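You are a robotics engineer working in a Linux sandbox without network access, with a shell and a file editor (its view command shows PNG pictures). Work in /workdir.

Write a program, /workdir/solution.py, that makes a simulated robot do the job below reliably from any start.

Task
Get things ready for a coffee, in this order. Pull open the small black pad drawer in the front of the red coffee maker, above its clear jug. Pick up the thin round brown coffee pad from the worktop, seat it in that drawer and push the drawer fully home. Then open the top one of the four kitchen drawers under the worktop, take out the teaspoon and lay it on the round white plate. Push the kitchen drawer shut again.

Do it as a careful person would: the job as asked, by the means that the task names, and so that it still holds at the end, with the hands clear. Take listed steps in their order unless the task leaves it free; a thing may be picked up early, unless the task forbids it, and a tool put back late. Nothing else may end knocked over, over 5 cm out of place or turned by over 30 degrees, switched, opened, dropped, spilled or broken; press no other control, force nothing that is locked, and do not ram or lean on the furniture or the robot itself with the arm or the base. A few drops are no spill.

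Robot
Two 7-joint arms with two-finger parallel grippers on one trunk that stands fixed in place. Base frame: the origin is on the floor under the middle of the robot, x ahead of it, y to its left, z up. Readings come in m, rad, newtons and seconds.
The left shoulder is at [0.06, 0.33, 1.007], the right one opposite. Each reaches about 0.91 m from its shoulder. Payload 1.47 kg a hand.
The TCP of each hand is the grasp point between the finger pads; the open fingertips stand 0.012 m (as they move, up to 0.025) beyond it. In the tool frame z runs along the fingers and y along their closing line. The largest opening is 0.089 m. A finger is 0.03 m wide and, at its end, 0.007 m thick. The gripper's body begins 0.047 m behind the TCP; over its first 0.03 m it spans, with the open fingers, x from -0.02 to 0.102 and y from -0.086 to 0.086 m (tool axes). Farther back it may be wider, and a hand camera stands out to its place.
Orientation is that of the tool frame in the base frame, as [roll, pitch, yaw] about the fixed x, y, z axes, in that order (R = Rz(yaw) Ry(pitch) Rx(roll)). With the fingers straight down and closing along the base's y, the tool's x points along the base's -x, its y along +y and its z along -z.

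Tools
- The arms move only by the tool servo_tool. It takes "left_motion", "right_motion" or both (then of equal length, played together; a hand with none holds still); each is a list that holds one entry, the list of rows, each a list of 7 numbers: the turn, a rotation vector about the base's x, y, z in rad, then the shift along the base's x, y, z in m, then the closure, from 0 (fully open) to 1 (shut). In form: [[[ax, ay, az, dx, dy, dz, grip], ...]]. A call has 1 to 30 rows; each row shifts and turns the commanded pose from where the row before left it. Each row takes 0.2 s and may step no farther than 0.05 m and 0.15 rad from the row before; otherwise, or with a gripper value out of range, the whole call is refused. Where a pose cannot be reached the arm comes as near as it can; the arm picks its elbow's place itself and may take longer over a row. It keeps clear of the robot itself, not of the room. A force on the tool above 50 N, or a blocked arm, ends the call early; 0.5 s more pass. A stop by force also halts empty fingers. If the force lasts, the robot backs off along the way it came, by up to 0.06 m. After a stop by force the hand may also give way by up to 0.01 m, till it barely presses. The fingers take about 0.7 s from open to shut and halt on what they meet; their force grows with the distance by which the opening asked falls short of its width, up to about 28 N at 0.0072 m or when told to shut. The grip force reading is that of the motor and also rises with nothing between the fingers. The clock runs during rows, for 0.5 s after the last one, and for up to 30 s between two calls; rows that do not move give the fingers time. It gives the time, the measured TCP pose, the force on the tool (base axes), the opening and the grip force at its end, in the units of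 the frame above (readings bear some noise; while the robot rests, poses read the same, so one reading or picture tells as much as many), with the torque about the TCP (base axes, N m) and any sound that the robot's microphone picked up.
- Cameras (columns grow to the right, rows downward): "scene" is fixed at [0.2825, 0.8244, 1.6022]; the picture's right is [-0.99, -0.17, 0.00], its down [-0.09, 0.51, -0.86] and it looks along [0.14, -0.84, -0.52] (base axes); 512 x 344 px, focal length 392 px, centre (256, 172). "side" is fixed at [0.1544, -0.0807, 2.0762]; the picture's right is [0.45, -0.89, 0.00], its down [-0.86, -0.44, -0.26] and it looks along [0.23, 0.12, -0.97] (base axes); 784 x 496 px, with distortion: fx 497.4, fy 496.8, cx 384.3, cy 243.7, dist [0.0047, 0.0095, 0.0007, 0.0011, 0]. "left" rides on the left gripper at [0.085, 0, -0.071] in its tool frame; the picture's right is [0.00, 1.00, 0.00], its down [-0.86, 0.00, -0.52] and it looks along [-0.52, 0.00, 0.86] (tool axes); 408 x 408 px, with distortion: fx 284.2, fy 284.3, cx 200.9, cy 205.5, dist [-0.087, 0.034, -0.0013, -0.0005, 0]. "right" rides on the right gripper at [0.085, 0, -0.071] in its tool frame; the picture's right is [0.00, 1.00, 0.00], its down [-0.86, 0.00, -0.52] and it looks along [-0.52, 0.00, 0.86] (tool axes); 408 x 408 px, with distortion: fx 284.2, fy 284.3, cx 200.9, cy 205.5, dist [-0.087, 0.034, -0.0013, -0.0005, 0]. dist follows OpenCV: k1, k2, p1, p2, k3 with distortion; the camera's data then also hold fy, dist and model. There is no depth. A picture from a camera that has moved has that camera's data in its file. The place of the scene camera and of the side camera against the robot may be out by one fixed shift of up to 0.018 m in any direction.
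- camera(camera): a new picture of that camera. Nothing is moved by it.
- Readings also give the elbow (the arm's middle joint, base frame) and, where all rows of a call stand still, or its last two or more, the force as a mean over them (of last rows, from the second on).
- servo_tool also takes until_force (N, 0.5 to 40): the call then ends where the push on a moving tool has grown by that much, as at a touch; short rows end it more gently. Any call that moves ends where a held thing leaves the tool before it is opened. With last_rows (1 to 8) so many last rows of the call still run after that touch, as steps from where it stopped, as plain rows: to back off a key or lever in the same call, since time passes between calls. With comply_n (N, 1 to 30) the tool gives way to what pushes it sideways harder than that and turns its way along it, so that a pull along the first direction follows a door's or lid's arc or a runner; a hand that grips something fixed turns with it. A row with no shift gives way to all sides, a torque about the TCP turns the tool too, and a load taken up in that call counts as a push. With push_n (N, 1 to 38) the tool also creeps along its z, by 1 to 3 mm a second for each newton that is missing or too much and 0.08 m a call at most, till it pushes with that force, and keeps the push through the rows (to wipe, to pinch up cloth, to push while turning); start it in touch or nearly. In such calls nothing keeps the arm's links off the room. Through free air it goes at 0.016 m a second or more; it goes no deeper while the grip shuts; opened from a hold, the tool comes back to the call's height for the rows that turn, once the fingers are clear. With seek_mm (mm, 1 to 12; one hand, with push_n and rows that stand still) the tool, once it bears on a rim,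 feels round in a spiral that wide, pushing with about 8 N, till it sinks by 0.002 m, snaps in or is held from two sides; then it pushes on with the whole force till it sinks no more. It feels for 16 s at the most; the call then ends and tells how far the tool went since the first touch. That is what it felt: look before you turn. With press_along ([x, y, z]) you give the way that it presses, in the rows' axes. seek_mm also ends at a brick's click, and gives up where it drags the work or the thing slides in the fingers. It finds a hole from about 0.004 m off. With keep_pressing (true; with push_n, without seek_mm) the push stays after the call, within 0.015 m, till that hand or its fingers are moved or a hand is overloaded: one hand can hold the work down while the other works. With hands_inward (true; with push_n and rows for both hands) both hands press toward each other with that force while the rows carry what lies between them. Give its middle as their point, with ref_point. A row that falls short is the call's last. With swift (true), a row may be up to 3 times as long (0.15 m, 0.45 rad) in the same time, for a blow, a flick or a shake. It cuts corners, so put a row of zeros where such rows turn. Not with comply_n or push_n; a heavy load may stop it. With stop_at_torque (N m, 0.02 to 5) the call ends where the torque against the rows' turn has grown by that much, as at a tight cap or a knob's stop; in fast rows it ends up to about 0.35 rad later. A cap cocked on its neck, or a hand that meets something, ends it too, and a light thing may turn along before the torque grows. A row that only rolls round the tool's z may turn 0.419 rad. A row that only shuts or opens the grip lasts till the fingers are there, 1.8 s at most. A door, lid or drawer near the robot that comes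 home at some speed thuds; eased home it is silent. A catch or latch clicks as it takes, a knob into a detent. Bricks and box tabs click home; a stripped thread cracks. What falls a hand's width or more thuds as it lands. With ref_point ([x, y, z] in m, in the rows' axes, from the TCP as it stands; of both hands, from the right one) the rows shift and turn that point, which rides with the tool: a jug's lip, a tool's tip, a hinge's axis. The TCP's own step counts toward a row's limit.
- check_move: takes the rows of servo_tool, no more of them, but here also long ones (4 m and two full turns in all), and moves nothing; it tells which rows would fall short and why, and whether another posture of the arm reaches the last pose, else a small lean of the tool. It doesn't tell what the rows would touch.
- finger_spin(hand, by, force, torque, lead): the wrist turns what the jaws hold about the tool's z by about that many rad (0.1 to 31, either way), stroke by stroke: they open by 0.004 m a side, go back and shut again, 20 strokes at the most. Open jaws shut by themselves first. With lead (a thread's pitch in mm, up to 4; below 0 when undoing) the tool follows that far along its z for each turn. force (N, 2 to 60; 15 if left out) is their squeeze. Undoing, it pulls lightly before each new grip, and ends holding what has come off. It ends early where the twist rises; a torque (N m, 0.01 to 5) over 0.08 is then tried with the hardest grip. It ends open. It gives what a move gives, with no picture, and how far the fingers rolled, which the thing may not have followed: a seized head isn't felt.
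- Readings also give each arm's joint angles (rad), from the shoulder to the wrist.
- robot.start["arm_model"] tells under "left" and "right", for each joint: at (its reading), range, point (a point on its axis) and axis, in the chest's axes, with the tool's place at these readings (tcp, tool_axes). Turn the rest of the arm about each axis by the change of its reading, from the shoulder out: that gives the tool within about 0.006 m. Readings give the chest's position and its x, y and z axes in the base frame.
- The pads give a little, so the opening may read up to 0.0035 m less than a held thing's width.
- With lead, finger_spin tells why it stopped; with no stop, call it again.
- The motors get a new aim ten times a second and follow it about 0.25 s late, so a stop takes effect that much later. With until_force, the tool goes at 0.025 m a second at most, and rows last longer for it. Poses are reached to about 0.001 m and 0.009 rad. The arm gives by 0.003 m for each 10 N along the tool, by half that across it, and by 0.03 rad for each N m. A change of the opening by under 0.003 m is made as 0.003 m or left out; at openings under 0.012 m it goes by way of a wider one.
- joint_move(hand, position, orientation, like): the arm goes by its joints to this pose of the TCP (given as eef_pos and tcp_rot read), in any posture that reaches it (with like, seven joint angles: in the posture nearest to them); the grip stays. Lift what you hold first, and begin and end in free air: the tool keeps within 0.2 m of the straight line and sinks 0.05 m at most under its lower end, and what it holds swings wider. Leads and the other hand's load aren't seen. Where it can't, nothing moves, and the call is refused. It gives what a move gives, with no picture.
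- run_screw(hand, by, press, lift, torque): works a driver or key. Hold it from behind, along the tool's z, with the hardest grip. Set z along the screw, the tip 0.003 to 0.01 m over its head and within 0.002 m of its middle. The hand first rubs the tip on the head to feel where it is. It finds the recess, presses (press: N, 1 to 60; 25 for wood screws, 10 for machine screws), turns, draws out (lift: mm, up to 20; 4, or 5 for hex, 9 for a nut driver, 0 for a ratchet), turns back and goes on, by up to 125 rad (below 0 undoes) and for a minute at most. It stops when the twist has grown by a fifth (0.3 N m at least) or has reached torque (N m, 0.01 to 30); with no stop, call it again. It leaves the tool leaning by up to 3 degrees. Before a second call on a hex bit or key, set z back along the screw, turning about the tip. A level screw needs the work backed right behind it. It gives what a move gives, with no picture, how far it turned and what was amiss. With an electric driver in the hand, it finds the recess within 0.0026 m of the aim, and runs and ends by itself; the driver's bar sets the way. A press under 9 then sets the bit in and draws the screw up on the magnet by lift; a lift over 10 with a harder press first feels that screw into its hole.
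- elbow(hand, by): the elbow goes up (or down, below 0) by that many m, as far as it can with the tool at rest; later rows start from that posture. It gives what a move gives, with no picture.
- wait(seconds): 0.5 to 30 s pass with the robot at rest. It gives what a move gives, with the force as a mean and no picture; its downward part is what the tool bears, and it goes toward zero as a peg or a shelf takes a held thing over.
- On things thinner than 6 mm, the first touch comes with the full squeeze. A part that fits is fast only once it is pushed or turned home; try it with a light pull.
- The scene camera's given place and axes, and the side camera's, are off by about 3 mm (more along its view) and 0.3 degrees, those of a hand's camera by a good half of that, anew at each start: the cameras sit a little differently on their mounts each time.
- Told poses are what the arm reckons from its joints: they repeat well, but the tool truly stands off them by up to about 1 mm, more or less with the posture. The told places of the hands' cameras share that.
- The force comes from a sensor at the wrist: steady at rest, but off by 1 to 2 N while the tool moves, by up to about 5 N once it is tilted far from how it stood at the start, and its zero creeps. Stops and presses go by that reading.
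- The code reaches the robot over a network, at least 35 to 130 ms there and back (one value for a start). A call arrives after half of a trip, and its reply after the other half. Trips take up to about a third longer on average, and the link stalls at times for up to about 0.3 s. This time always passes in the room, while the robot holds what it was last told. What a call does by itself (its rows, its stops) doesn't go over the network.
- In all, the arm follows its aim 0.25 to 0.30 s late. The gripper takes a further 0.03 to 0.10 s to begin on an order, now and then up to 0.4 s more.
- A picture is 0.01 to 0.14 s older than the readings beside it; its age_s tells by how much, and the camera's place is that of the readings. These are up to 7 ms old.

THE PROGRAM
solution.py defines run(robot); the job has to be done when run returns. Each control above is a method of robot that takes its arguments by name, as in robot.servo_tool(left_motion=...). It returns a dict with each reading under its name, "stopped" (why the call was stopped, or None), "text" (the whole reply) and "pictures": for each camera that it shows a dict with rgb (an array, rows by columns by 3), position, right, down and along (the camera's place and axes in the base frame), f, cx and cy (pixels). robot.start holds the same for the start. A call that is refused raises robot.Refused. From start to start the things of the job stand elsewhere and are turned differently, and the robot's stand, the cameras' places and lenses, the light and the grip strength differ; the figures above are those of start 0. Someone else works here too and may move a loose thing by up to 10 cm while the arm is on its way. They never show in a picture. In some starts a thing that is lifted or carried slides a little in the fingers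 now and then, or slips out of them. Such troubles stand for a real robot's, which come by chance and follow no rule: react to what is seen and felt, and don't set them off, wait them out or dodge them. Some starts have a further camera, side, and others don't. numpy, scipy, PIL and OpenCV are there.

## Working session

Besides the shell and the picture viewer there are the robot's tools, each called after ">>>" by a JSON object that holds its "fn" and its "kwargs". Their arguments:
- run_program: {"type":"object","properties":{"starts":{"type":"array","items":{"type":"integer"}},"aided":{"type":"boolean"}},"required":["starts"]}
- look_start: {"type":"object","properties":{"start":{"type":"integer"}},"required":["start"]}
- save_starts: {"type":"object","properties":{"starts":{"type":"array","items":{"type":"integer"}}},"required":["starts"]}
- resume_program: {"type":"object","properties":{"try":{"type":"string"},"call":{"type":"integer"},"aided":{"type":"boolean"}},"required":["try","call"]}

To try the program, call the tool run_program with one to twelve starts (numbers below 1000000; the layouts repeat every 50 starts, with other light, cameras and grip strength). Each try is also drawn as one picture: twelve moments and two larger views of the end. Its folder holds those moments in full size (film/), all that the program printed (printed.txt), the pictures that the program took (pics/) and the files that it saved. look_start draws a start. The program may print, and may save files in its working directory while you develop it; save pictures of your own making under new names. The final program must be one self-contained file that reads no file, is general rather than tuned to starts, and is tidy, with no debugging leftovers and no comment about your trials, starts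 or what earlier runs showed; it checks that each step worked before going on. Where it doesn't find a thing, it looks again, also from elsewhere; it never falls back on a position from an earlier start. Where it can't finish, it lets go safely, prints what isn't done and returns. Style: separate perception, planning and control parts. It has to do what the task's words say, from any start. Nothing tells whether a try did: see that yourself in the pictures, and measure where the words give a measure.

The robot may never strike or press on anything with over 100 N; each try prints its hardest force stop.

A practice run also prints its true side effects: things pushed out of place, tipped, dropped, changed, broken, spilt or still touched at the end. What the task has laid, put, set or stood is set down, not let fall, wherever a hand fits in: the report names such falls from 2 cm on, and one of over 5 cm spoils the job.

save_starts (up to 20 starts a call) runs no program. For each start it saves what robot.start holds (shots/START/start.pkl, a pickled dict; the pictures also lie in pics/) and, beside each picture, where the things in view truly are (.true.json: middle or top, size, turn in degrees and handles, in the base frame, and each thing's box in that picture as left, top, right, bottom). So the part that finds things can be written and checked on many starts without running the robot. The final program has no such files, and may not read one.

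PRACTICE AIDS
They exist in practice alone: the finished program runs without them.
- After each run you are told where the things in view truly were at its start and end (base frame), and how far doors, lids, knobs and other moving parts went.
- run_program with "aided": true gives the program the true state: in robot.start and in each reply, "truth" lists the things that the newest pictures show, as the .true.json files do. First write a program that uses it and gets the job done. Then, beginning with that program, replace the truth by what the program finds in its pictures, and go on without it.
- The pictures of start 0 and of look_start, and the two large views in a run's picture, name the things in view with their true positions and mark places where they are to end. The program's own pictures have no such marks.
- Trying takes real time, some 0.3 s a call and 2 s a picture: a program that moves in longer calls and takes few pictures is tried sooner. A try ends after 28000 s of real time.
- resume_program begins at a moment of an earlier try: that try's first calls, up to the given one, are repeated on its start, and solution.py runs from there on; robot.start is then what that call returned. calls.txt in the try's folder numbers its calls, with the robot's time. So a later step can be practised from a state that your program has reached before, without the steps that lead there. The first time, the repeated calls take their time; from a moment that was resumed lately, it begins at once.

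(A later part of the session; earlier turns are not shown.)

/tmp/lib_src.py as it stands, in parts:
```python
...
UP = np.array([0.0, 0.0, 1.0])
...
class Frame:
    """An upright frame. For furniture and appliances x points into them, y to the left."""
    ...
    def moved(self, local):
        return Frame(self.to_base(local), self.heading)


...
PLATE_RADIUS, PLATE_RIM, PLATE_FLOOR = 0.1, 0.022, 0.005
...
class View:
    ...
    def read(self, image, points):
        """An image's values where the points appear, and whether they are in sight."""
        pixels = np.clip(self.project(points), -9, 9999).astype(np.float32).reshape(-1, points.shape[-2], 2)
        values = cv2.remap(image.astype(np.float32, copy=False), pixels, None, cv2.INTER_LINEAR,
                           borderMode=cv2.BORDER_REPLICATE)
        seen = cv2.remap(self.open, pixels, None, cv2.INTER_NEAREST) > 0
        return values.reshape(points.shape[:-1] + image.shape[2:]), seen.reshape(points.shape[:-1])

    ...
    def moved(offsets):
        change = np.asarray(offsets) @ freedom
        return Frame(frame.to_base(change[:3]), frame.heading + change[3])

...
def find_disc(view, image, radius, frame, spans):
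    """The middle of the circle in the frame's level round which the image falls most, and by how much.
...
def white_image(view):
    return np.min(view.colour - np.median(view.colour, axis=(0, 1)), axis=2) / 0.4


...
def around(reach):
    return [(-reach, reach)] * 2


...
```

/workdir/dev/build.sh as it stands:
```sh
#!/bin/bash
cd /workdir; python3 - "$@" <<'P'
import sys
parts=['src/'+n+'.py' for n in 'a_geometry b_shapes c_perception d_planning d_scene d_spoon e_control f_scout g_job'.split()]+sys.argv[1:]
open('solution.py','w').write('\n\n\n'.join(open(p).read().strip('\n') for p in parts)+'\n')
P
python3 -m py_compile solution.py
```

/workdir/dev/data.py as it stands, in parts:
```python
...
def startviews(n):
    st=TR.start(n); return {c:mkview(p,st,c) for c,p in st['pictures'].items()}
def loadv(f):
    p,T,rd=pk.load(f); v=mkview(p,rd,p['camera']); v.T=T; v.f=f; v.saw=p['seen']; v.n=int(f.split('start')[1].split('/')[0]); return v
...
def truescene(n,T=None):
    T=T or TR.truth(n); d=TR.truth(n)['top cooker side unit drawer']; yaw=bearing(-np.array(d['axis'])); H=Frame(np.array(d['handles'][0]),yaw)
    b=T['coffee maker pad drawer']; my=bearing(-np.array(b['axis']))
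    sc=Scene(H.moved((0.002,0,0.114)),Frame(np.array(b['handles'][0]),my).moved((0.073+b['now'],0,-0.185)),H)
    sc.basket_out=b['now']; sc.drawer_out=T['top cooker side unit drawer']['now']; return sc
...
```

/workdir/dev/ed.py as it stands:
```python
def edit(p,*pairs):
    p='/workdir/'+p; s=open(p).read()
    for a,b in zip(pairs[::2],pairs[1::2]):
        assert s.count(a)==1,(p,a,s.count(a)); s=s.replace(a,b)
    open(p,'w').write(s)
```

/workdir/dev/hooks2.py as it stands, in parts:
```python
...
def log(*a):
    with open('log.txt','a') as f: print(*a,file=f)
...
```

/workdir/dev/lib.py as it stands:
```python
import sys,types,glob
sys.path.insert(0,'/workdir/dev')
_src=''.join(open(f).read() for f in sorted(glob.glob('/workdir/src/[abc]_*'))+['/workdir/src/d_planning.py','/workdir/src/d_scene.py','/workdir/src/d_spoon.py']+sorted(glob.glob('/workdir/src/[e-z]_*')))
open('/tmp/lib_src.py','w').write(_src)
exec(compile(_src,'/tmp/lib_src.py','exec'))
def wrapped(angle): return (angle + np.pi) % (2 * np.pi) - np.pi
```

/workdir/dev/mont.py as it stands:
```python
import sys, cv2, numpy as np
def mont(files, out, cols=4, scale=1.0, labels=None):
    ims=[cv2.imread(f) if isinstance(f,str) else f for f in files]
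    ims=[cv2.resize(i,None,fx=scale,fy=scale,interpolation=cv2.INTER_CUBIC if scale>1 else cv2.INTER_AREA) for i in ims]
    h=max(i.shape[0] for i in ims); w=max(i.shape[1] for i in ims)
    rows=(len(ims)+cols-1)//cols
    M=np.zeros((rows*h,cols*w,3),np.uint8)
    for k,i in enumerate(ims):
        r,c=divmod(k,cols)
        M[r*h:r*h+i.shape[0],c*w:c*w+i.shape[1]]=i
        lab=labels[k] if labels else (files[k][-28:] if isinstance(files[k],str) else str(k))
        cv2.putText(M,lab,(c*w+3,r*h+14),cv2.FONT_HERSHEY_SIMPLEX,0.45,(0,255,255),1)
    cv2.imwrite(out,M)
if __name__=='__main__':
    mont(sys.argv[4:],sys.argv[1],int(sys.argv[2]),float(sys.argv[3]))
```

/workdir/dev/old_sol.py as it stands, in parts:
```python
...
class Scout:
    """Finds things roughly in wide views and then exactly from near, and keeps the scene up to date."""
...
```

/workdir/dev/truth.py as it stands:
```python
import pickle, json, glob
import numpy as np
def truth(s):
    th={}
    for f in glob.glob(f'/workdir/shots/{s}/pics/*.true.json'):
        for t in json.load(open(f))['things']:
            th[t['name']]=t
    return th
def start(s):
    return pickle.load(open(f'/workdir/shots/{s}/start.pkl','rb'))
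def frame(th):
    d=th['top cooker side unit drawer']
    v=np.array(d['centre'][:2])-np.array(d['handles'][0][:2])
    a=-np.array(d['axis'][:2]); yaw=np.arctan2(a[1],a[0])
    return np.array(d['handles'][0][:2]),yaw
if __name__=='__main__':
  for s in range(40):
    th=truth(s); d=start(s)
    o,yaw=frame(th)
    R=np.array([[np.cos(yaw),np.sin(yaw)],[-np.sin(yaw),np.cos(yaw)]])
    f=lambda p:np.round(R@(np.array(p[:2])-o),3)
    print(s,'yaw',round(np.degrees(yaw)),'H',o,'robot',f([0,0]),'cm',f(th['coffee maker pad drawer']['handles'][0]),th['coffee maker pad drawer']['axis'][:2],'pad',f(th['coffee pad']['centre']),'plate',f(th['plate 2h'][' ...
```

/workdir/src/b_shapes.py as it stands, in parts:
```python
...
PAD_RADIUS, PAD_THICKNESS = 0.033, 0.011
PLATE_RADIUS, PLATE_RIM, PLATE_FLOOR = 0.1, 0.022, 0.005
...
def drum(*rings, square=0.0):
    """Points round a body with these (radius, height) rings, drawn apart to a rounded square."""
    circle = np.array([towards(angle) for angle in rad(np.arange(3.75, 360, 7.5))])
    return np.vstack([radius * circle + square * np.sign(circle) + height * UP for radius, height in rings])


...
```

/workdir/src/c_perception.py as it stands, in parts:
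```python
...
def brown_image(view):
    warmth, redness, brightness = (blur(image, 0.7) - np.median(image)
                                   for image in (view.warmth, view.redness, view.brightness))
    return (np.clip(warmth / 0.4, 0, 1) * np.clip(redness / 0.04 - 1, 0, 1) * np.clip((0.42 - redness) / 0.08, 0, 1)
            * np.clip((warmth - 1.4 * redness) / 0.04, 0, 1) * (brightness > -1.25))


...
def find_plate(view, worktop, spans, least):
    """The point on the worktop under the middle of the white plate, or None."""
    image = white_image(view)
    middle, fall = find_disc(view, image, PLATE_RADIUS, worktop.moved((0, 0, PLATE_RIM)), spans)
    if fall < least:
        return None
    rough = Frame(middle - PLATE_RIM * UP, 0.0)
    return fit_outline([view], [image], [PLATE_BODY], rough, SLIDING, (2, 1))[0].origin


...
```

View /workdir/view/below.png

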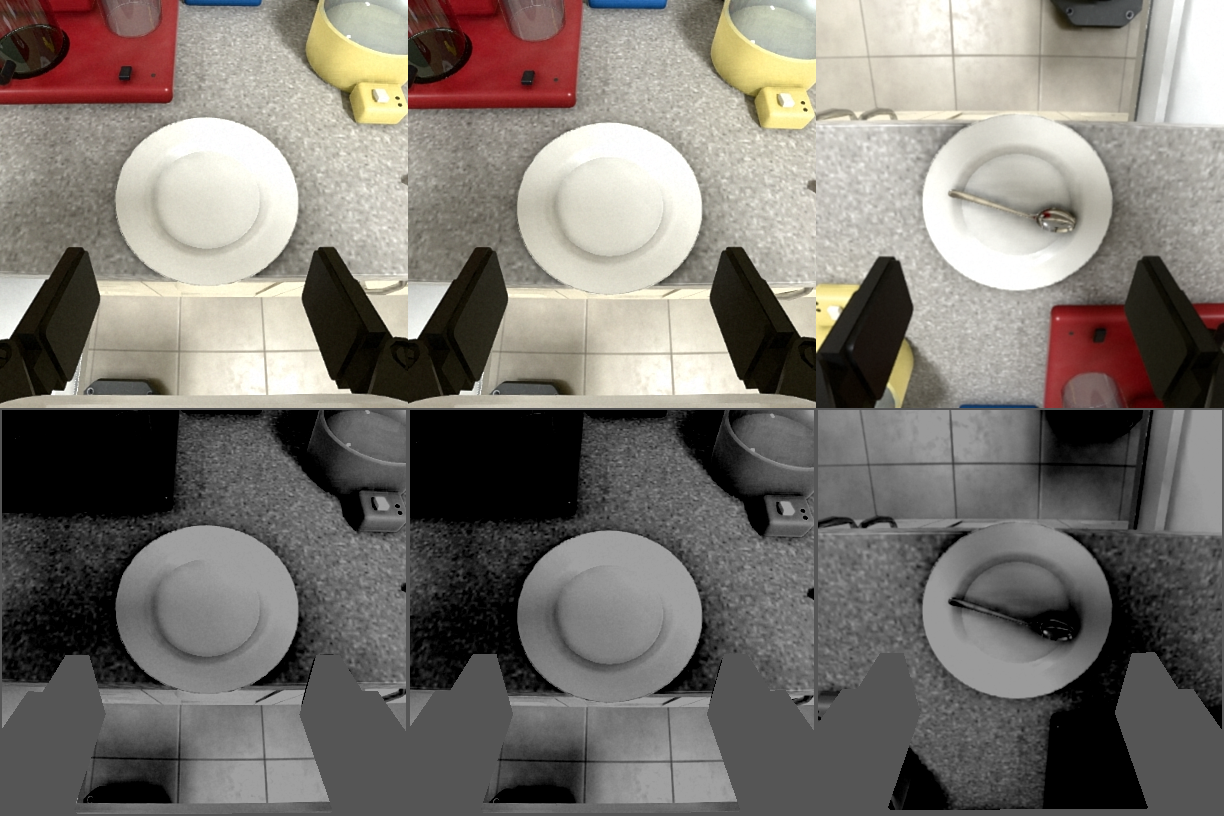

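```bash
cd /workdir && grep -E "HANDLE|MAKER|PLATE|PAD" runs/068_start827862/log.txt | cut -c1-150; cat > dev/t_x.py <<'E'
from data import *
v=loadv('/workdir/runs/068_start827862/15_plate.pkl'); top=np.array(v.T['plate 2h']['top']); sc=truescene(v.n%50)
for dz in (-0.01,-0.005,0,0.005,0.01):
  r=[]
  for dx in (0,0.001,0.002):
    w=Frame(np.append(top[:2]+dx,sc.kitchen.origin[2]+dz),sc.kitchen.heading).moved((0,0,PLATE_RIM))
    m,fall=find_disc(v,white_image(v),PLATE_RADIUS,w,around(0.14)); r.append(round(float(fall),2))
  print(dz,r)
print(PLATE_RADIUS,PLATE_RIM)
E
cd dev; python3 t_x.py
```

```text
  MAKER err [-1, 1, 3] 0.0 out 0 true 0 pad None truepad [-198, 132, -168] 0
  MAKER err [-1, 0, 3] 0.0 out 111 true 110 pad None truepad [-88, 132, -168] 0
  PAD err [-2, 0, -2] at [97, 70, 0]
  PADAHEAD err [1, 0, -2]
  MAKER err [-1, 0, 3] 0.0 out 111 true 110 pad [-5, -3, 173] truepad [-4, -1, 6] 0
  MAKER err [-4, -1, 1] -0.2 out 0 true 0 pad None truepad [-4, -2, 6] 0
  HANDLE err [-2, 0, 3] 0.5 out 0 true 0 room 346
  PLATE err [0, 0, 3] None
  PLATEBELOW err [-1, -1, 3] 0
  PLATE err [0, 0, 3] [1, 0, 0]
  PLATEBELOW err [-1, -1, 3] 8
  PLATE err [0, 0, 3] [1, -2, 0]
  HANDLE err [1, 0, 3] 0.5 out -3 true 0 room 346
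-0.01 [0.84, 0.83, 0.83]
-0.005 [0.79, 0.77, 0.77]
0 [0.62, 0.6, 0.6]
0.005 [0.38, 0.37, 0.37]
0.01 [0.33, 0.32, 0.32]
0.1 0.022
```

```bash
cd /workdir && grep -n "PLATE" src/b_shapes.py; cat > dev/t_x.py <<'E'
from data import *
fs=[sorted(glob.glob(d+'/*_plate.pkl'))[0] for d in sorted(glob.glob('/workdir/runs/06[2378]_*')) if glob.glob(d+'/*_plate.pkl')]
R=np.arange(0.096,0.1081,0.001); S=[]
for f in fs:
    v=loadv(f); top=np.array(v.T['plate 2h']['top']); sc=truescene(v.n%50)
    w=Frame(np.append(top[:2],sc.kitchen.origin[2]),sc.kitchen.heading).moved((0,0,PLATE_RIM)); im=white_image(v)
    S.append([find_disc(v,im,r,w,around(0.012))[1] for r in R])
S=np.array(S); print(len(S)); print(np.round(R*1000)); print(np.round(S.mean(0),2)); print(np.round(S.min(0),2)); print(np.round(1000*R[S.argmax(1)]))
print(v.T['plate 2h'], v.T.get('plate'))
E
cd dev; python3 t_x.py
```

```text
47:PLATE_RADIUS, PLATE_RIM, PLATE_FLOOR = 0.1, 0.022, 0.005
72:PLATE_BODY = drum((PLATE_RADIUS, PLATE_RIM - 0.003), (PLATE_RADIUS, PLATE_RIM))
47
[ 96.  97.  98.  99. 100. 101. 102. 103. 104. 105. 106. 107. 108.]
[0.89 0.92 0.93 0.91 0.86 0.77 0.64 0.51 0.44 0.39 0.38 0.38 0.32]
[0.62 0.72 0.73 0.7  0.61 0.46 0.4  0.36 0.34 0.29 0.28 0.27 0.22]
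[97. 98. 96. 98. 98. 99. 97. 99. 97. 99. 98. 98. 97. 97. 98. 99. 97. 96. 96. 98. 98. 98. 99. 96. 98. 99. 98. 99. 99. 98. 96. 98. 97. 97. 99. 98. 97. 98. 98. 98. 98. 98. 99. 98. 98. 97. 97.]
{'name': 'plate 2h', 'top': [0.549, -0.22, 0.915], 'size': [0.096, 0.096], 'yaw': 0.0} {'name': 'plate', 'centre': [0.549, -0.22, 0.921], 'size': [0.2, 0.2, 0.022], 'yaw': 0.0, 'tilt': 0, 'foot_top_z': [0.91, 0.932]}
```

```bash
cd /workdir && cat > dev/t_x.py <<'E'
from data import *
ds=sorted(glob.glob('/workdir/runs/06[2378]_*'))
R=np.arange(0.094,0.1011,0.001); H=[0.013,0.016,0.019,0.022]
for tag in ('plate','platebelow'):
  fs=[sorted(glob.glob(d+f'/*_{tag}.pkl'))[0] for d in ds if glob.glob(d+f'/*_{tag}.pkl')]; S=[];E=[]
  for f in fs:
    v=loadv(f); top=np.array(v.T['plate 2h']['top']); sc=truescene(v.n%50); im=white_image(v)
    w=Frame(np.append(top[:2],sc.kitchen.origin[2]),sc.kitchen.heading)
    r=[[find_disc(v,im,r,w.moved((0,0,h)),around(0.02)) for r in R] for h in H]
    S.append([[x[1] for x in y] for y in r]); E.append([[np.linalg.norm((x[0]-top)[:2]) for x in y] for y in r])
  print(tag,np.round(R*1000)); print(np.round(np.mean(S,0),2)); print(np.round(np.percentile(S,5,axis=0),2)); print(np.round(1000*np.mean(E,0),1))
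E
cd dev; python3 t_x.py
```

```text
plate [ 94.  95.  96.  97.  98.  99. 100. 101.]
[[0.48 0.53 0.62 0.71 0.81 0.87 0.91 0.93]
 [0.54 0.62 0.72 0.81 0.88 0.92 0.93 0.92]
 [0.63 0.73 0.83 0.88 0.92 0.93 0.91 0.87]
 [0.74 0.83 0.89 0.92 0.93 0.91 0.85 0.76]]
[[0.42 0.46 0.51 0.56 0.66 0.74 0.77 0.78]
 [0.47 0.5  0.57 0.67 0.75 0.77 0.77 0.76]
 [0.51 0.58 0.69 0.76 0.78 0.76 0.75 0.68]
 [0.59 0.7  0.77 0.77 0.77 0.74 0.68 0.56]]
[[8.8 8.  5.8 4.2 3.8 3.5 3.1 3.7]
 [6.7 5.  3.2 2.9 2.9 2.7 2.5 2.8]
 [4.3 3.2 2.6 2.5 2.6 2.3 2.3 2.6]
 [2.9 3.  2.8 2.9 2.9 2.6 2.9 2.9]]
platebelow [ 94.  95.  96.  97.  98.  99. 100. 101.]
[[0.46 0.49 0.53 0.57 0.63 0.69 0.74 0.77]
 [0.52 0.57 0.63 0.69 0.74 0.77 0.79 0.77]
 [0.63 0.69 0.74 0.77 0.78 0.77 0.73 0.68]
 [0.74 0.77 0.78 0.77 0.74 0.67 0.61 0.55]]
[[0.31 0.35 0.37 0.39 0.42 0.45 0.47 0.54]
 [0.39 0.42 0.43 0.47 0.49 0.57 0.57 0.56]
 [0.44 0.47 0.49 0.54 0.57 0.56 0.53 0.47]
 [0.5  0.55 0.56 0.56 0.53 0.46 0.44 0.42]]
[[10.1  9.   7.8  6.3  5.5  5.   4.3  4.8]
 [ 7.7  6.6  4.7  3.6  3.7  3.3  2.9  3.4]
 [ 4.9  4.   3.2  2.6  2.7  2.4  2.2  3.3]
 [ 3.1  3.1  3.   2.6  3.1  3.1  4.   5.9]]
```

```bash
cd /workdir && sed -n 1,117p src/b_shapes.py | grep -n -A1 -B1 "PLATE\|PAD_" ; python3 - <<'E'
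import sys; sys.path.insert(0,'dev')
from ed import edit
edit('src/b_shapes.py',"PLATE_RADIUS, PLATE_RIM, PLATE_FLOOR = 0.1, 0.022, 0.005","PLATE_RADIUS = 0.1\nPLATE_FLOOR, PLATE_WIDEST, PLATE_RIM = 0.005, 0.016, 0.022",
"drum((PLATE_RADIUS, PLATE_RIM - 0.003), (PLATE_RADIUS, PLATE_RIM))","drum((PLATE_RADIUS, PLATE_WIDEST), (PLATE_RADIUS - 0.003, PLATE_RIM))")
edit('src/c_perception.py',"worktop.moved((0, 0, PLATE_RIM)), spans)","worktop.moved((0, 0, PLATE_WIDEST)), spans)","Frame(middle - PLATE_RIM * UP, 0.0)","Frame(middle - PLATE_WIDEST * UP, 0.0)")
E
cat > dev/t_x.py <<'E'
from data import *
ds=sorted(glob.glob('/workdir/runs/06[2378]_*'))
R=PAD_RADIUS+np.arange(-0.003,0.0031,0.001)
for tag in ('pad','padahead'):
  fs=[sorted(glob.glob(d+f'/*_{tag}.pkl'))[0] for d in ds if glob.glob(d+f'/*_{tag}.pkl')]; S=[];E=[]
  for f in fs:
    v=loadv(f); top=np.array(v.T['coffee pad']['centre']); sc=truescene(v.n%50); im=brown_image(v)
    w=Frame(np.append(top[:2],sc.kitchen.origin[2]),sc.kitchen.heading)
    S.append([find_disc(v,im,r,w.moved((0,0,PAD_THICKNESS/2)),around(0.02))[1] for r in R])
  print(tag,np.round(R*1000,1)); print(np.round(np.mean(S,0),2)); print(np.round(np.percentile(S,[0,5],axis=0),2))
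for tag,least in (('plate',0.5),('platebelow',0.4)):
  E=[];N=0
  for f in sorted(glob.glob(f'/workdir/runs/06[2378]_*/*_{tag}.pkl')):
    if ('827862' in f or '067_start1242' in f) and int(f.split('/')[-1].split('_')[0])>22: continue
    v=loadv(f); top=np.array(v.T['plate 2h']['top']); sc=truescene(v.n%50)
    for dz in (-0.005,0.005):
        p=find_plate(v,Frame(np.append(top[:2],sc.kitchen.origin[2]+dz),sc.kitchen.heading),around(0.14),least)
        if p is None: N+=1; print(f[14:],dz)
        else: E.append(np.linalg.norm((p-top)[:2]))
  print(tag,len(E),N,np.round(1000*np.percentile(E,[50,90,99,100]),1))
E
cd dev; python3 t_x.py
```

```text
45-
46:PAD_RADIUS, PAD_THICKNESS = 0.033, 0.011
47:PLATE_RADIUS, PLATE_RIM, PLATE_FLOOR = 0.1, 0.022, 0.005
48-
--
69-
70:PAD_BODY = drum((PAD_RADIUS, 0.002), (PAD_RADIUS, 0.007), (0.8 * PAD_RADIUS, PAD_THICKNESS))
71:CENTRED_PAD = drum((0.75 * PAD_RADIUS, -PAD_THICKNESS / 2), (PAD_RADIUS, 0), (0.75 * PAD_RADIUS, PAD_THICKNESS / 2))
72:PLATE_BODY = drum((PLATE_RADIUS, PLATE_RIM - 0.003), (PLATE_RADIUS, PLATE_RIM))
73-BASKET_BODIES = [drum((0.0315, BASKET_RIM - 0.001), (0.0275, BASKET_FLOOR - 0.004), square=0.018),
pad [30. 31. 32. 33. 34. 35. 36.]
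[0.51 0.7  0.89 0.95 0.89 0.73 0.54]
[[0.46 0.56 0.76 0.9  0.78 0.57 0.44]
 [0.47 0.58 0.81 0.93 0.82 0.62 0.46]]
padahead [30. 31. 32. 33. 34. 35. 36.]
[0.5  0.66 0.85 0.92 0.87 0.73 0.55]
[[0.43 0.51 0.55 0.57 0.55 0.53 0.44]
 [0.44 0.52 0.75 0.82 0.72 0.56 0.45]]
plate 254 0 [ 2.7  5.7  9.8 10.3]
063_start1111/22_platebelow.pkl -0.005
platebelow 93 1 [ 3.8  9.8 18.1 33.7]
```

```bash
cd /workdir && ls shots | wc -l; cat > dev/t_wide.py <<'E'
from data import *
import importlib.util, os
spec=importlib.util.spec_from_file_location('old','/workdir/dev/old_sol.py'); old=importlib.util.module_from_spec(spec); spec.loader.exec_module(old)
from collections import Counter
C=Counter()
for n in sorted(map(int,os.listdir('/workdir/shots'))):
    T=TR.truth(n); sc=truescene(n); V=startviews(n)
    if 'plate 2h' not in T: continue
    for name,key,fn in (('plate 2h','top','find_plate'),('coffee pad','centre','find_pad')):
      t=np.array(T[name][key])
      for tag,f in (('old',getattr(old,fn)),('new',globals()[fn])):
        r=[f(v,sc.kitchen,Scout.WORKTOP,0.55) for v in V.values()]
        good=[p is not None and np.linalg.norm((p-t)[:2])<0.05 for p in r]
        C[fn,tag,'views good']+=sum(good); C[fn,tag,'views false']+=sum(p is not None and not g for p,g in zip(r,good)); C[fn,tag,'starts none']+=not any(good)
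for k in sorted(C): print(k,C[k])
E
cd dev; time python3 t_wide.py
```

```text
71
('find_pad', 'new', 'starts none') 0
('find_pad', 'new', 'views false') 0
('find_pad', 'new', 'views good') 259
('find_pad', 'old', 'starts none') 0
('find_pad', 'old', 'views false') 0
('find_pad', 'old', 'views good') 259
('find_plate', 'new', 'starts none') 0
('find_plate', 'new', 'views false') 0
('find_plate', 'new', 'views good') 246
('find_plate', 'old', 'starts none') 0
('find_plate', 'old', 'views false') 0
('find_plate', 'old', 'views good') 243
real	1m11.930s
user	1m9.302s
sys	0m3.332s
```

```bash
cd /workdir && python3 - <<'E'
import glob,re,numpy as np
on=[];off=[];near=[]
for f in glob.glob('runs/06[2378]_*/log.txt'):
    L=open(f).read().split('\n')
    for a,b in zip(L,L[1:]):
        m=re.match(r'\s+score (\S+) least (\S+)',a)
        if not m: continue
        s=float(m[1])
        if 'PLATE err' in b: (off if b.endswith('None') else on).append((s,f[5:-8]))
        elif 'SPOON err' in b: near.append((s,f[5:-8],b[12:45]))
print('on',sorted(on)[:8]); print('off',sorted(off)[-8:]); print('near',*sorted(near)[:14],sep='\n')
E
grep -c "CHECK False" runs/06[2378]_*/log.txt | sort -t: -k2 -n | tail -8
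```

```text
on [(0.33, '062_start1001'), (0.42, '068_start1242'), (0.47, '062_start1016'), (0.48, '063_start1122'), (0.5, '068_start747616'), (0.53, '068_start24208'), (0.56, '062_start1047'), (0.56, '068_start184390')]
off [(0.11, '068_start879792'), (0.11, '068_start879792'), (0.13, '063_start1124'), (0.13, '067_start1241'), (0.13, '068_start191591'), (0.14, '062_start1023'), (0.15, '062_start1016'), (0.15, '062_start1016')]
near
(0.13, '062_start1040', 'None spoon [48, -178, -30] yaw 21')
(0.28, '068_start24208', '([1, 7, -8], 3) spoon [-185, -94,')
(0.32, '067_start1234', '([2, -1, -7], 0) spoon [40, -97, ')
(0.33, '062_start1001', '([4, -2, -6], 0) spoon [-55, -59,')
(0.35, '067_start1242', '([-1, -3, -6], 0) spoon [313, -45')
(0.35, '067_start1242', '([0, -2, -6], 0) spoon [313, -456')
(0.35, '067_start1242', '([0, -2, -6], 0) spoon [313, -456')
(0.36, '062_start1003', '([4, -2, -5], 1) spoon [77, -144,')
(0.36, '067_start1242', '([-1, -2, -6], 0) spoon [313, -45')
(0.36, '067_start1242', '([-1, -3, -6], 0) spoon [313, -45')
(0.36, '067_start1242', '([0, -2, -6], 1) spoon [313, -456')
(0.37, '067_start1242', '([-1, -2, -6], 0) spoon [313, -45')
(0.37, '067_start1242', '([-1, -2, -6], 0) spoon [313, -45')
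(0.37, '067_start1242', '([0, -2, -6], 0) spoon [313, -456')
runs/067_start1229/log.txt:2
runs/067_start1234/log.txt:2
runs/068_start184390/log.txt:2
runs/068_start879792/log.txt:3
runs/068_start827862/log.txt:4
runs/062_start1001/log.txt:5
runs/063_start1100/log.txt:8
runs/067_start1242/log.txt:15
```

```bash
cd /workdir && dev/build.sh && awk 'length>120' solution.py; python3 -m pyflakes solution.py 2>&1 | head; cat src/a_geometry.py src/b_shapes.py
```

```text
python3.13: No module named pyflakes
"""Get things ready for a coffee: a pad into the coffee maker, a teaspoon onto the plate.

Parts: geometry, the shapes of the things, perception, planning, control, looking, the job.
All lengths are in metres, angles in radians, places in the robot's base frame unless
a Frame is named.
"""
from collections import Counter, namedtuple
from contextlib import suppress
from copy import copy
from dataclasses import dataclass, field, replace
from functools import partial
from itertools import product

import cv2
import numpy as np
from scipy import ndimage, optimize
from scipy.spatial.transform import Rotation

# ======================================================================================
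# Geometry
# ======================================================================================

HANDS = ("left", "right")
UP = np.array([0.0, 0.0, 1.0])
rad = np.radians


class Trouble(Exception):
    """An attempt at a step has failed."""


class Hopeless(Trouble):
    """A step cannot be done, however often it is tried."""


def turn(axis, angle):
    return Rotation.from_euler(axis, angle).as_matrix()


def tool_axes(heading, lean=0.0, roll=0.0):
    """Fingers down, tipped forward by lean towards heading, then rolled about themselves.

    With no roll they close across the heading and the camera trails behind them."""
    return turn("z", heading) @ turn("y", -lean) @ np.diag([-1.0, 1.0, -1.0]) @ turn("z", roll)


def bearing(vector):
    return float(np.arctan2(vector[1], vector[0]))


def towards(heading):
    return np.array([np.cos(heading), np.sin(heading), 0.0])


def other_than(hand):
    return HANDS[1 - HANDS.index(hand)]


class Pose(namedtuple("Pose", "position axes")):
    """Place and orientation of a tool."""

    def shifted(self, offset):
        return Pose(self.position + offset, self.axes)

    def backed(self, distance):
        return self.shifted(-distance * self.axes[:, 2])

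    def turned(self, angle):
        """Turned about the upright line through the TCP."""
        return Pose(self.position, turn("z", angle) @ self.axes)

    def carry(self, points):
        """Where points that are given in the tool frame lie."""
        return self.position[..., None, :] + points @ self.axes.swapaxes(-1, -2)

    def gap_to(self, other):
        """The shift and the rotation vector that lead to the other pose."""
        return other.position - self.position, Rotation.from_matrix(other.axes @ self.axes.T).as_rotvec()


@dataclass(frozen=True)
class Frame:
    """An upright frame. For furniture and appliances x points into them, y to the left."""
    origin: np.ndarray
    heading: float

    @property
    def axes(self):
        cos, sin = np.cos(self.heading), np.sin(self.heading)
        return np.array([[cos, -sin, 0.0], [sin, cos, 0.0], [0.0, 0.0, 1.0]])

    @property
    def inward(self):
        return self.axes[:, 0]

    def to_base(self, local):
        return self.origin + np.asarray(local, float) @ self.axes.T

    def to_local(self, points):
        return (np.asarray(points, float) - self.origin) @ self.axes

    def moved(self, local):
        return Frame(self.to_base(local), self.heading)


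BASE = Frame(np.zeros(3), 0.0)


@dataclass(frozen=True)
class Box:
    """An obstacle. So many of the hand's balls, from the fingertips on, are free to meet it."""
    frame: Frame
    low: tuple
    high: tuple
    exempt: int = 0

    def distance(self, points):
        local = self.frame.to_local(points)
        beyond = np.maximum(np.subtract(self.low, local), local - self.high)
        return np.linalg.norm(np.maximum(beyond, 0), axis=-1) + np.minimum(beyond.max(axis=-1), 0)

    def hides(self, eye, points, margin):
        """Whether the box, grown by the margin, lies between the eye and each point."""
        start = self.frame.to_local(eye)
        ways = self.frame.to_local(points) - start + 1e-9
        low, high = (np.subtract(self.low, margin) - start) / ways, (np.add(self.high, margin) - start) / ways
        enter, leave = np.minimum(low, high).max(-1), np.maximum(low, high).min(-1)
        return (enter < leave) & (enter < 1) & (leave > 0)


def distances(points, boxes):
    """How far each ball's middle (second last axis) is from the nearest box that counts for it."""
    free = np.full(points.shape[:-1], np.inf)
    for box in boxes:
        free[..., box.exempt:] = np.minimum(free[..., box.exempt:], box.distance(points[..., box.exempt:, :]))
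    return free


# ======================================================================================
# Shapes: the build of the robot and of the things it handles (never their places)
# ======================================================================================

FULL_OPENING = 0.089
FINGER_HALF_WIDTH = 0.016
HAND_BACK = np.array([(-0.0565, 0.0, -0.081)])  # the lower edge of the block that stands out opposite the camera
STAND_FRONT = 0.16
STAND = [Box(BASE, (-0.14, -0.47, 0.70), (STAND_FRONT, 0.47, 0.752)),
         Box(BASE, (-0.14, -0.04, 0.75), (-0.06, 0.04, 1.45)),
         Box(BASE, (-0.17, -0.13, 1.45), (0.03, 0.13, 1.65))]

# Kitchen units, from the upper front edge of the worktop.
WORKTOP_THICKNESS = 0.04
LOW_THINGS = 0.035
APPLIANCE_SETBACK, APPLIANCE_HEIGHT = 0.19, 0.26
CUPBOARD_SETBACK, CUPBOARD_HEIGHT = 0.25, 0.53

# Kitchen drawer, from the middle of its handle's bar.
BAR_RADIUS, BAR_HALF_SPAN = 0.006, 0.08
FRONT_FACE, FRONT_BACK, FRONT_TOP, FRONT_HALF_WIDTH = 0.041, 0.059, 0.072, 0.297
TRAY_FRONT, TRAY_BACK, TRAY_FLOOR, TRAY_RIM, TRAY_HALF_WIDTH = 0.071, 0.49, -0.037, 0.041, 0.25
DRAWER_TRAVEL, DRAWER_PITCH, BAR_DEPTH = 0.46, 0.1435, 0.114
DRAWER_BAR = (-BAR_RADIUS, -BAR_HALF_SPAN, -BAR_RADIUS), (FRONT_FACE, BAR_HALF_SPAN, BAR_RADIUS)
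DRAWER_WALLS = [((FRONT_FACE, -FRONT_HALF_WIDTH, -FRONT_TOP), (FRONT_BACK, FRONT_HALF_WIDTH, FRONT_TOP)),
                ((FRONT_BACK, -FRONT_HALF_WIDTH, -FRONT_TOP), (TRAY_FRONT, FRONT_HALF_WIDTH, TRAY_RIM)),
                ((FRONT_BACK, -FRONT_HALF_WIDTH, -FRONT_TOP), (TRAY_BACK, -TRAY_HALF_WIDTH, TRAY_RIM)),
                ((FRONT_BACK, TRAY_HALF_WIDTH, -FRONT_TOP), (TRAY_BACK, FRONT_HALF_WIDTH, TRAY_RIM))]
DRAWER_BOTTOM = (FRONT_BACK, -FRONT_HALF_WIDTH, -FRONT_TOP), (TRAY_BACK, FRONT_HALF_WIDTH, TRAY_FLOOR)
HALF_HANDLE = np.array([(0.034, 0.0745, 0), (0.027, 0.0745, 0), (0.02, 0.0745, 0), (0.0137, 0.073, 0),
                        (0.0068, 0.067, 0), *((0.09 * y - 0.0015, y, 0) for y in (0.056, 0.046, 0.033, 0.02, 0.007))])
HANDLE_LINE = np.vstack([HALF_HANDLE, HALF_HANDLE[::-1] * (1, -1, 1)])

# Coffee maker, from the worktop under the middle of its shut pad drawer (the basket).
MAKER_BASE = (-0.0745, -0.2, 0.0), (0.135, 0.0837, 0.03)
MAKER_LID = (-0.062, -0.0743, 0.216), (0.136, 0.0743, 0.2485)
MAKER_COLUMN = (0.077, -0.0743, 0.03), (0.135, 0.0743, 0.2485)
MAKER_HEAD = (-0.057, -0.075, 0.161), (0.135, 0.075, 0.25)
MAKER_JUG = (-0.095, -0.05, 0.03), (0.06, 0.05, 0.137)
MAKER_TANK = (0.0, -0.19, 0.03), (0.135, 0.075, 0.2)
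TAB_ROOT, TAB_END, TAB_WIDTH, TAB_HEIGHT = -0.055, -0.090, 0.04, 0.185
BASKET_FLOOR, BASKET_RIM, BASKET_TRAVEL = 0.173, 0.2, 0.115
BASKET_BOWL = (-0.049, -0.049, BASKET_FLOOR - 0.005), (0.049, 0.049, BASKET_RIM)
BASKET_TAB = (TAB_END, -TAB_WIDTH / 2, TAB_HEIGHT - 0.006), (0.0, TAB_WIDTH / 2, TAB_HEIGHT + 0.006)

PAD_RADIUS, PAD_THICKNESS = 0.033, 0.011
PLATE_RADIUS = 0.1
PLATE_FLOOR, PLATE_WIDEST, PLATE_RIM = 0.005, 0.016, 0.022

# The teaspoon, from under its middle towards the bowl: rows of (x, half width, height of the edge).
SPOON = np.array([(-0.0705, 0.0, 0.0025), (-0.068, 0.0038, 0.0028), (-0.06, 0.0042, 0.003), (-0.04, 0.0037, 0.0056),
                  (-0.02, 0.0027, 0.0093), (0.0, 0.0018, 0.0127), (0.022, 0.002, 0.0125), (0.027, 0.0083, 0.0097),
                  (0.034, 0.0125, 0.009), (0.044, 0.0145, 0.0085), (0.055, 0.0127, 0.008), (0.064, 0.0083, 0.009),
                  (0.0695, 0.0, 0.0095)])
SPOON_OUTLINE = np.array([(0.047, 0.012, 0.01), (0.047, -0.012, 0.01),
                          *((x, 0, 0.01) for x in (-0.066, -0.043, -0.02, 0.002, 0.025, 0.066))])


def block(low, high, bevel):
    """Corners of a box with bevelled edges."""
    return np.array([np.where(signs, high, low) + np.where(signs, -bevel, bevel) * inset
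                     for signs in product((0, 1), repeat=3) for inset in 1 - np.eye(3)])


def drum(*rings, square=0.0):
    """Points round a body with these (radius, height) rings, drawn apart to a rounded square."""
    circle = np.array([towards(angle) for angle in rad(np.arange(3.75, 360, 7.5))])
    return np.vstack([radius * circle + square * np.sign(circle) + height * UP for radius, height in rings])


PAD_BODY = drum((PAD_RADIUS, 0.002), (PAD_RADIUS, 0.007), (0.8 * PAD_RADIUS, PAD_THICKNESS))
CENTRED_PAD = drum((0.75 * PAD_RADIUS, -PAD_THICKNESS / 2), (PAD_RADIUS, 0), (0.75 * PAD_RADIUS, PAD_THICKNESS / 2))
PLATE_BODY = drum((PLATE_RADIUS, PLATE_WIDEST), (PLATE_RADIUS - 0.003, PLATE_RIM))
BASKET_BODIES = [drum((0.0315, BASKET_RIM - 0.001), (0.0275, BASKET_FLOOR - 0.004), square=0.018),
                 block((-0.085, -TAB_WIDTH / 2, 0.18), (TAB_ROOT, TAB_WIDTH / 2, 0.188), 0.001)]
MAKER_BODIES = [block(*MAKER_BASE, 0.008), block(*MAKER_LID, 0.004), block(*MAKER_COLUMN, 0.008)]


def finger_reach(width):
    """How far the fingertips stand beyond the TCP at this opening."""
    return np.sqrt(0.055 ** 2 - (width / 2 - 0.0087) ** 2) - 0.0305


def hand_in_view(width):
    """Corners, in the tool frame, of the convex parts of a hand that its own camera sees."""
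    tip, half = finger_reach(width), width / 2
    fingers = [list(product((-0.017, 0.017), (half - 0.001, half + 0.008), (tip + 0.001, tip - 0.045))),
               list(product((-0.016, 0.016), (half + 0.003, half + 0.014), (tip - 0.017, tip - 0.05))),
               [*product((-0.012, 0.012), (half + 0.002, half + 0.02), (tip - 0.038, tip - 0.05)),
                *product((-0.012, 0.012), (0.004, 0.05 + 0.4 * width), (-0.046 - 0.2 * width, -0.062))]]
    body = list(product((-0.02, 0.031), (-0.06, 0.06), (-0.048, -0.06)))
    return [np.multiply(part, (1, side, 1)) for part in fingers for side in (1, -1)] + [np.array(body)]


FINGERTIP_BALLS, FINGER_BALLS = 4, 10


def hand_balls(width):
    """Balls (x, y, z, radius) in the tool frame that outline a hand, from the fingertips up."""
    tip, half = finger_reach(width), width / 2
    knuckle = np.array([0.0, 0.045 + 0.4 * width, -0.042 - 0.27 * width, 0.009])
    half_hand = [(0.012, half + 0.003, tip - 0.004, 0.005), (-0.012, half + 0.003, tip - 0.004, 0.005),
                 (0.009, half + 0.007, tip - 0.018, 0.008), (-0.009, half + 0.007, tip - 0.018, 0.008),
                 (0.0, half + 0.005, tip - 0.042, 0.015), knuckle,
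                 (knuckle + (0.0, half + 0.009, tip - 0.045, 0.013)) / 2]
    for back in np.linspace(0.0, 0.078, 6):
        radius = 0.012 + 0.2 * back
        half_hand += [(x, 0.052 - 0.07 * back - radius, -0.06 - back, radius)
                      for x in (radius - 0.021 - 0.18 * back, 0.030 + 0.09 * back - radius)]
    half_hand += [(-0.05, 0.012, z, 0.006) for z in (-0.087, -0.103, -0.118)]
    half_hand += [(0.077, 0.013, -0.081, 0.002), (0.096, 0.013, -0.0695, 0.002), (0.108, 0.013, -0.092, 0.002)]
    camera = [(0.094, 0.0, -0.086, 0.016), (0.07, 0.0, -0.105, 0.009), (0.054, 0.0, -0.116, 0.009),
              (0.038, 0.0, -0.126, 0.008)]
    wrist = [(0.0, 0.0, -0.165, 0.040), (0.0, 0.045, -0.17, 0.015), (0.0, 0.0, -0.19, 0.042),
             (0.0, 0.0, -0.22, 0.048), (0.0, 0.0, -0.255, 0.055)]
    return np.array([np.multiply(ball, (1, side, 1, 1)) for ball in half_hand for side in (1, -1)] + camera + wrist)
```

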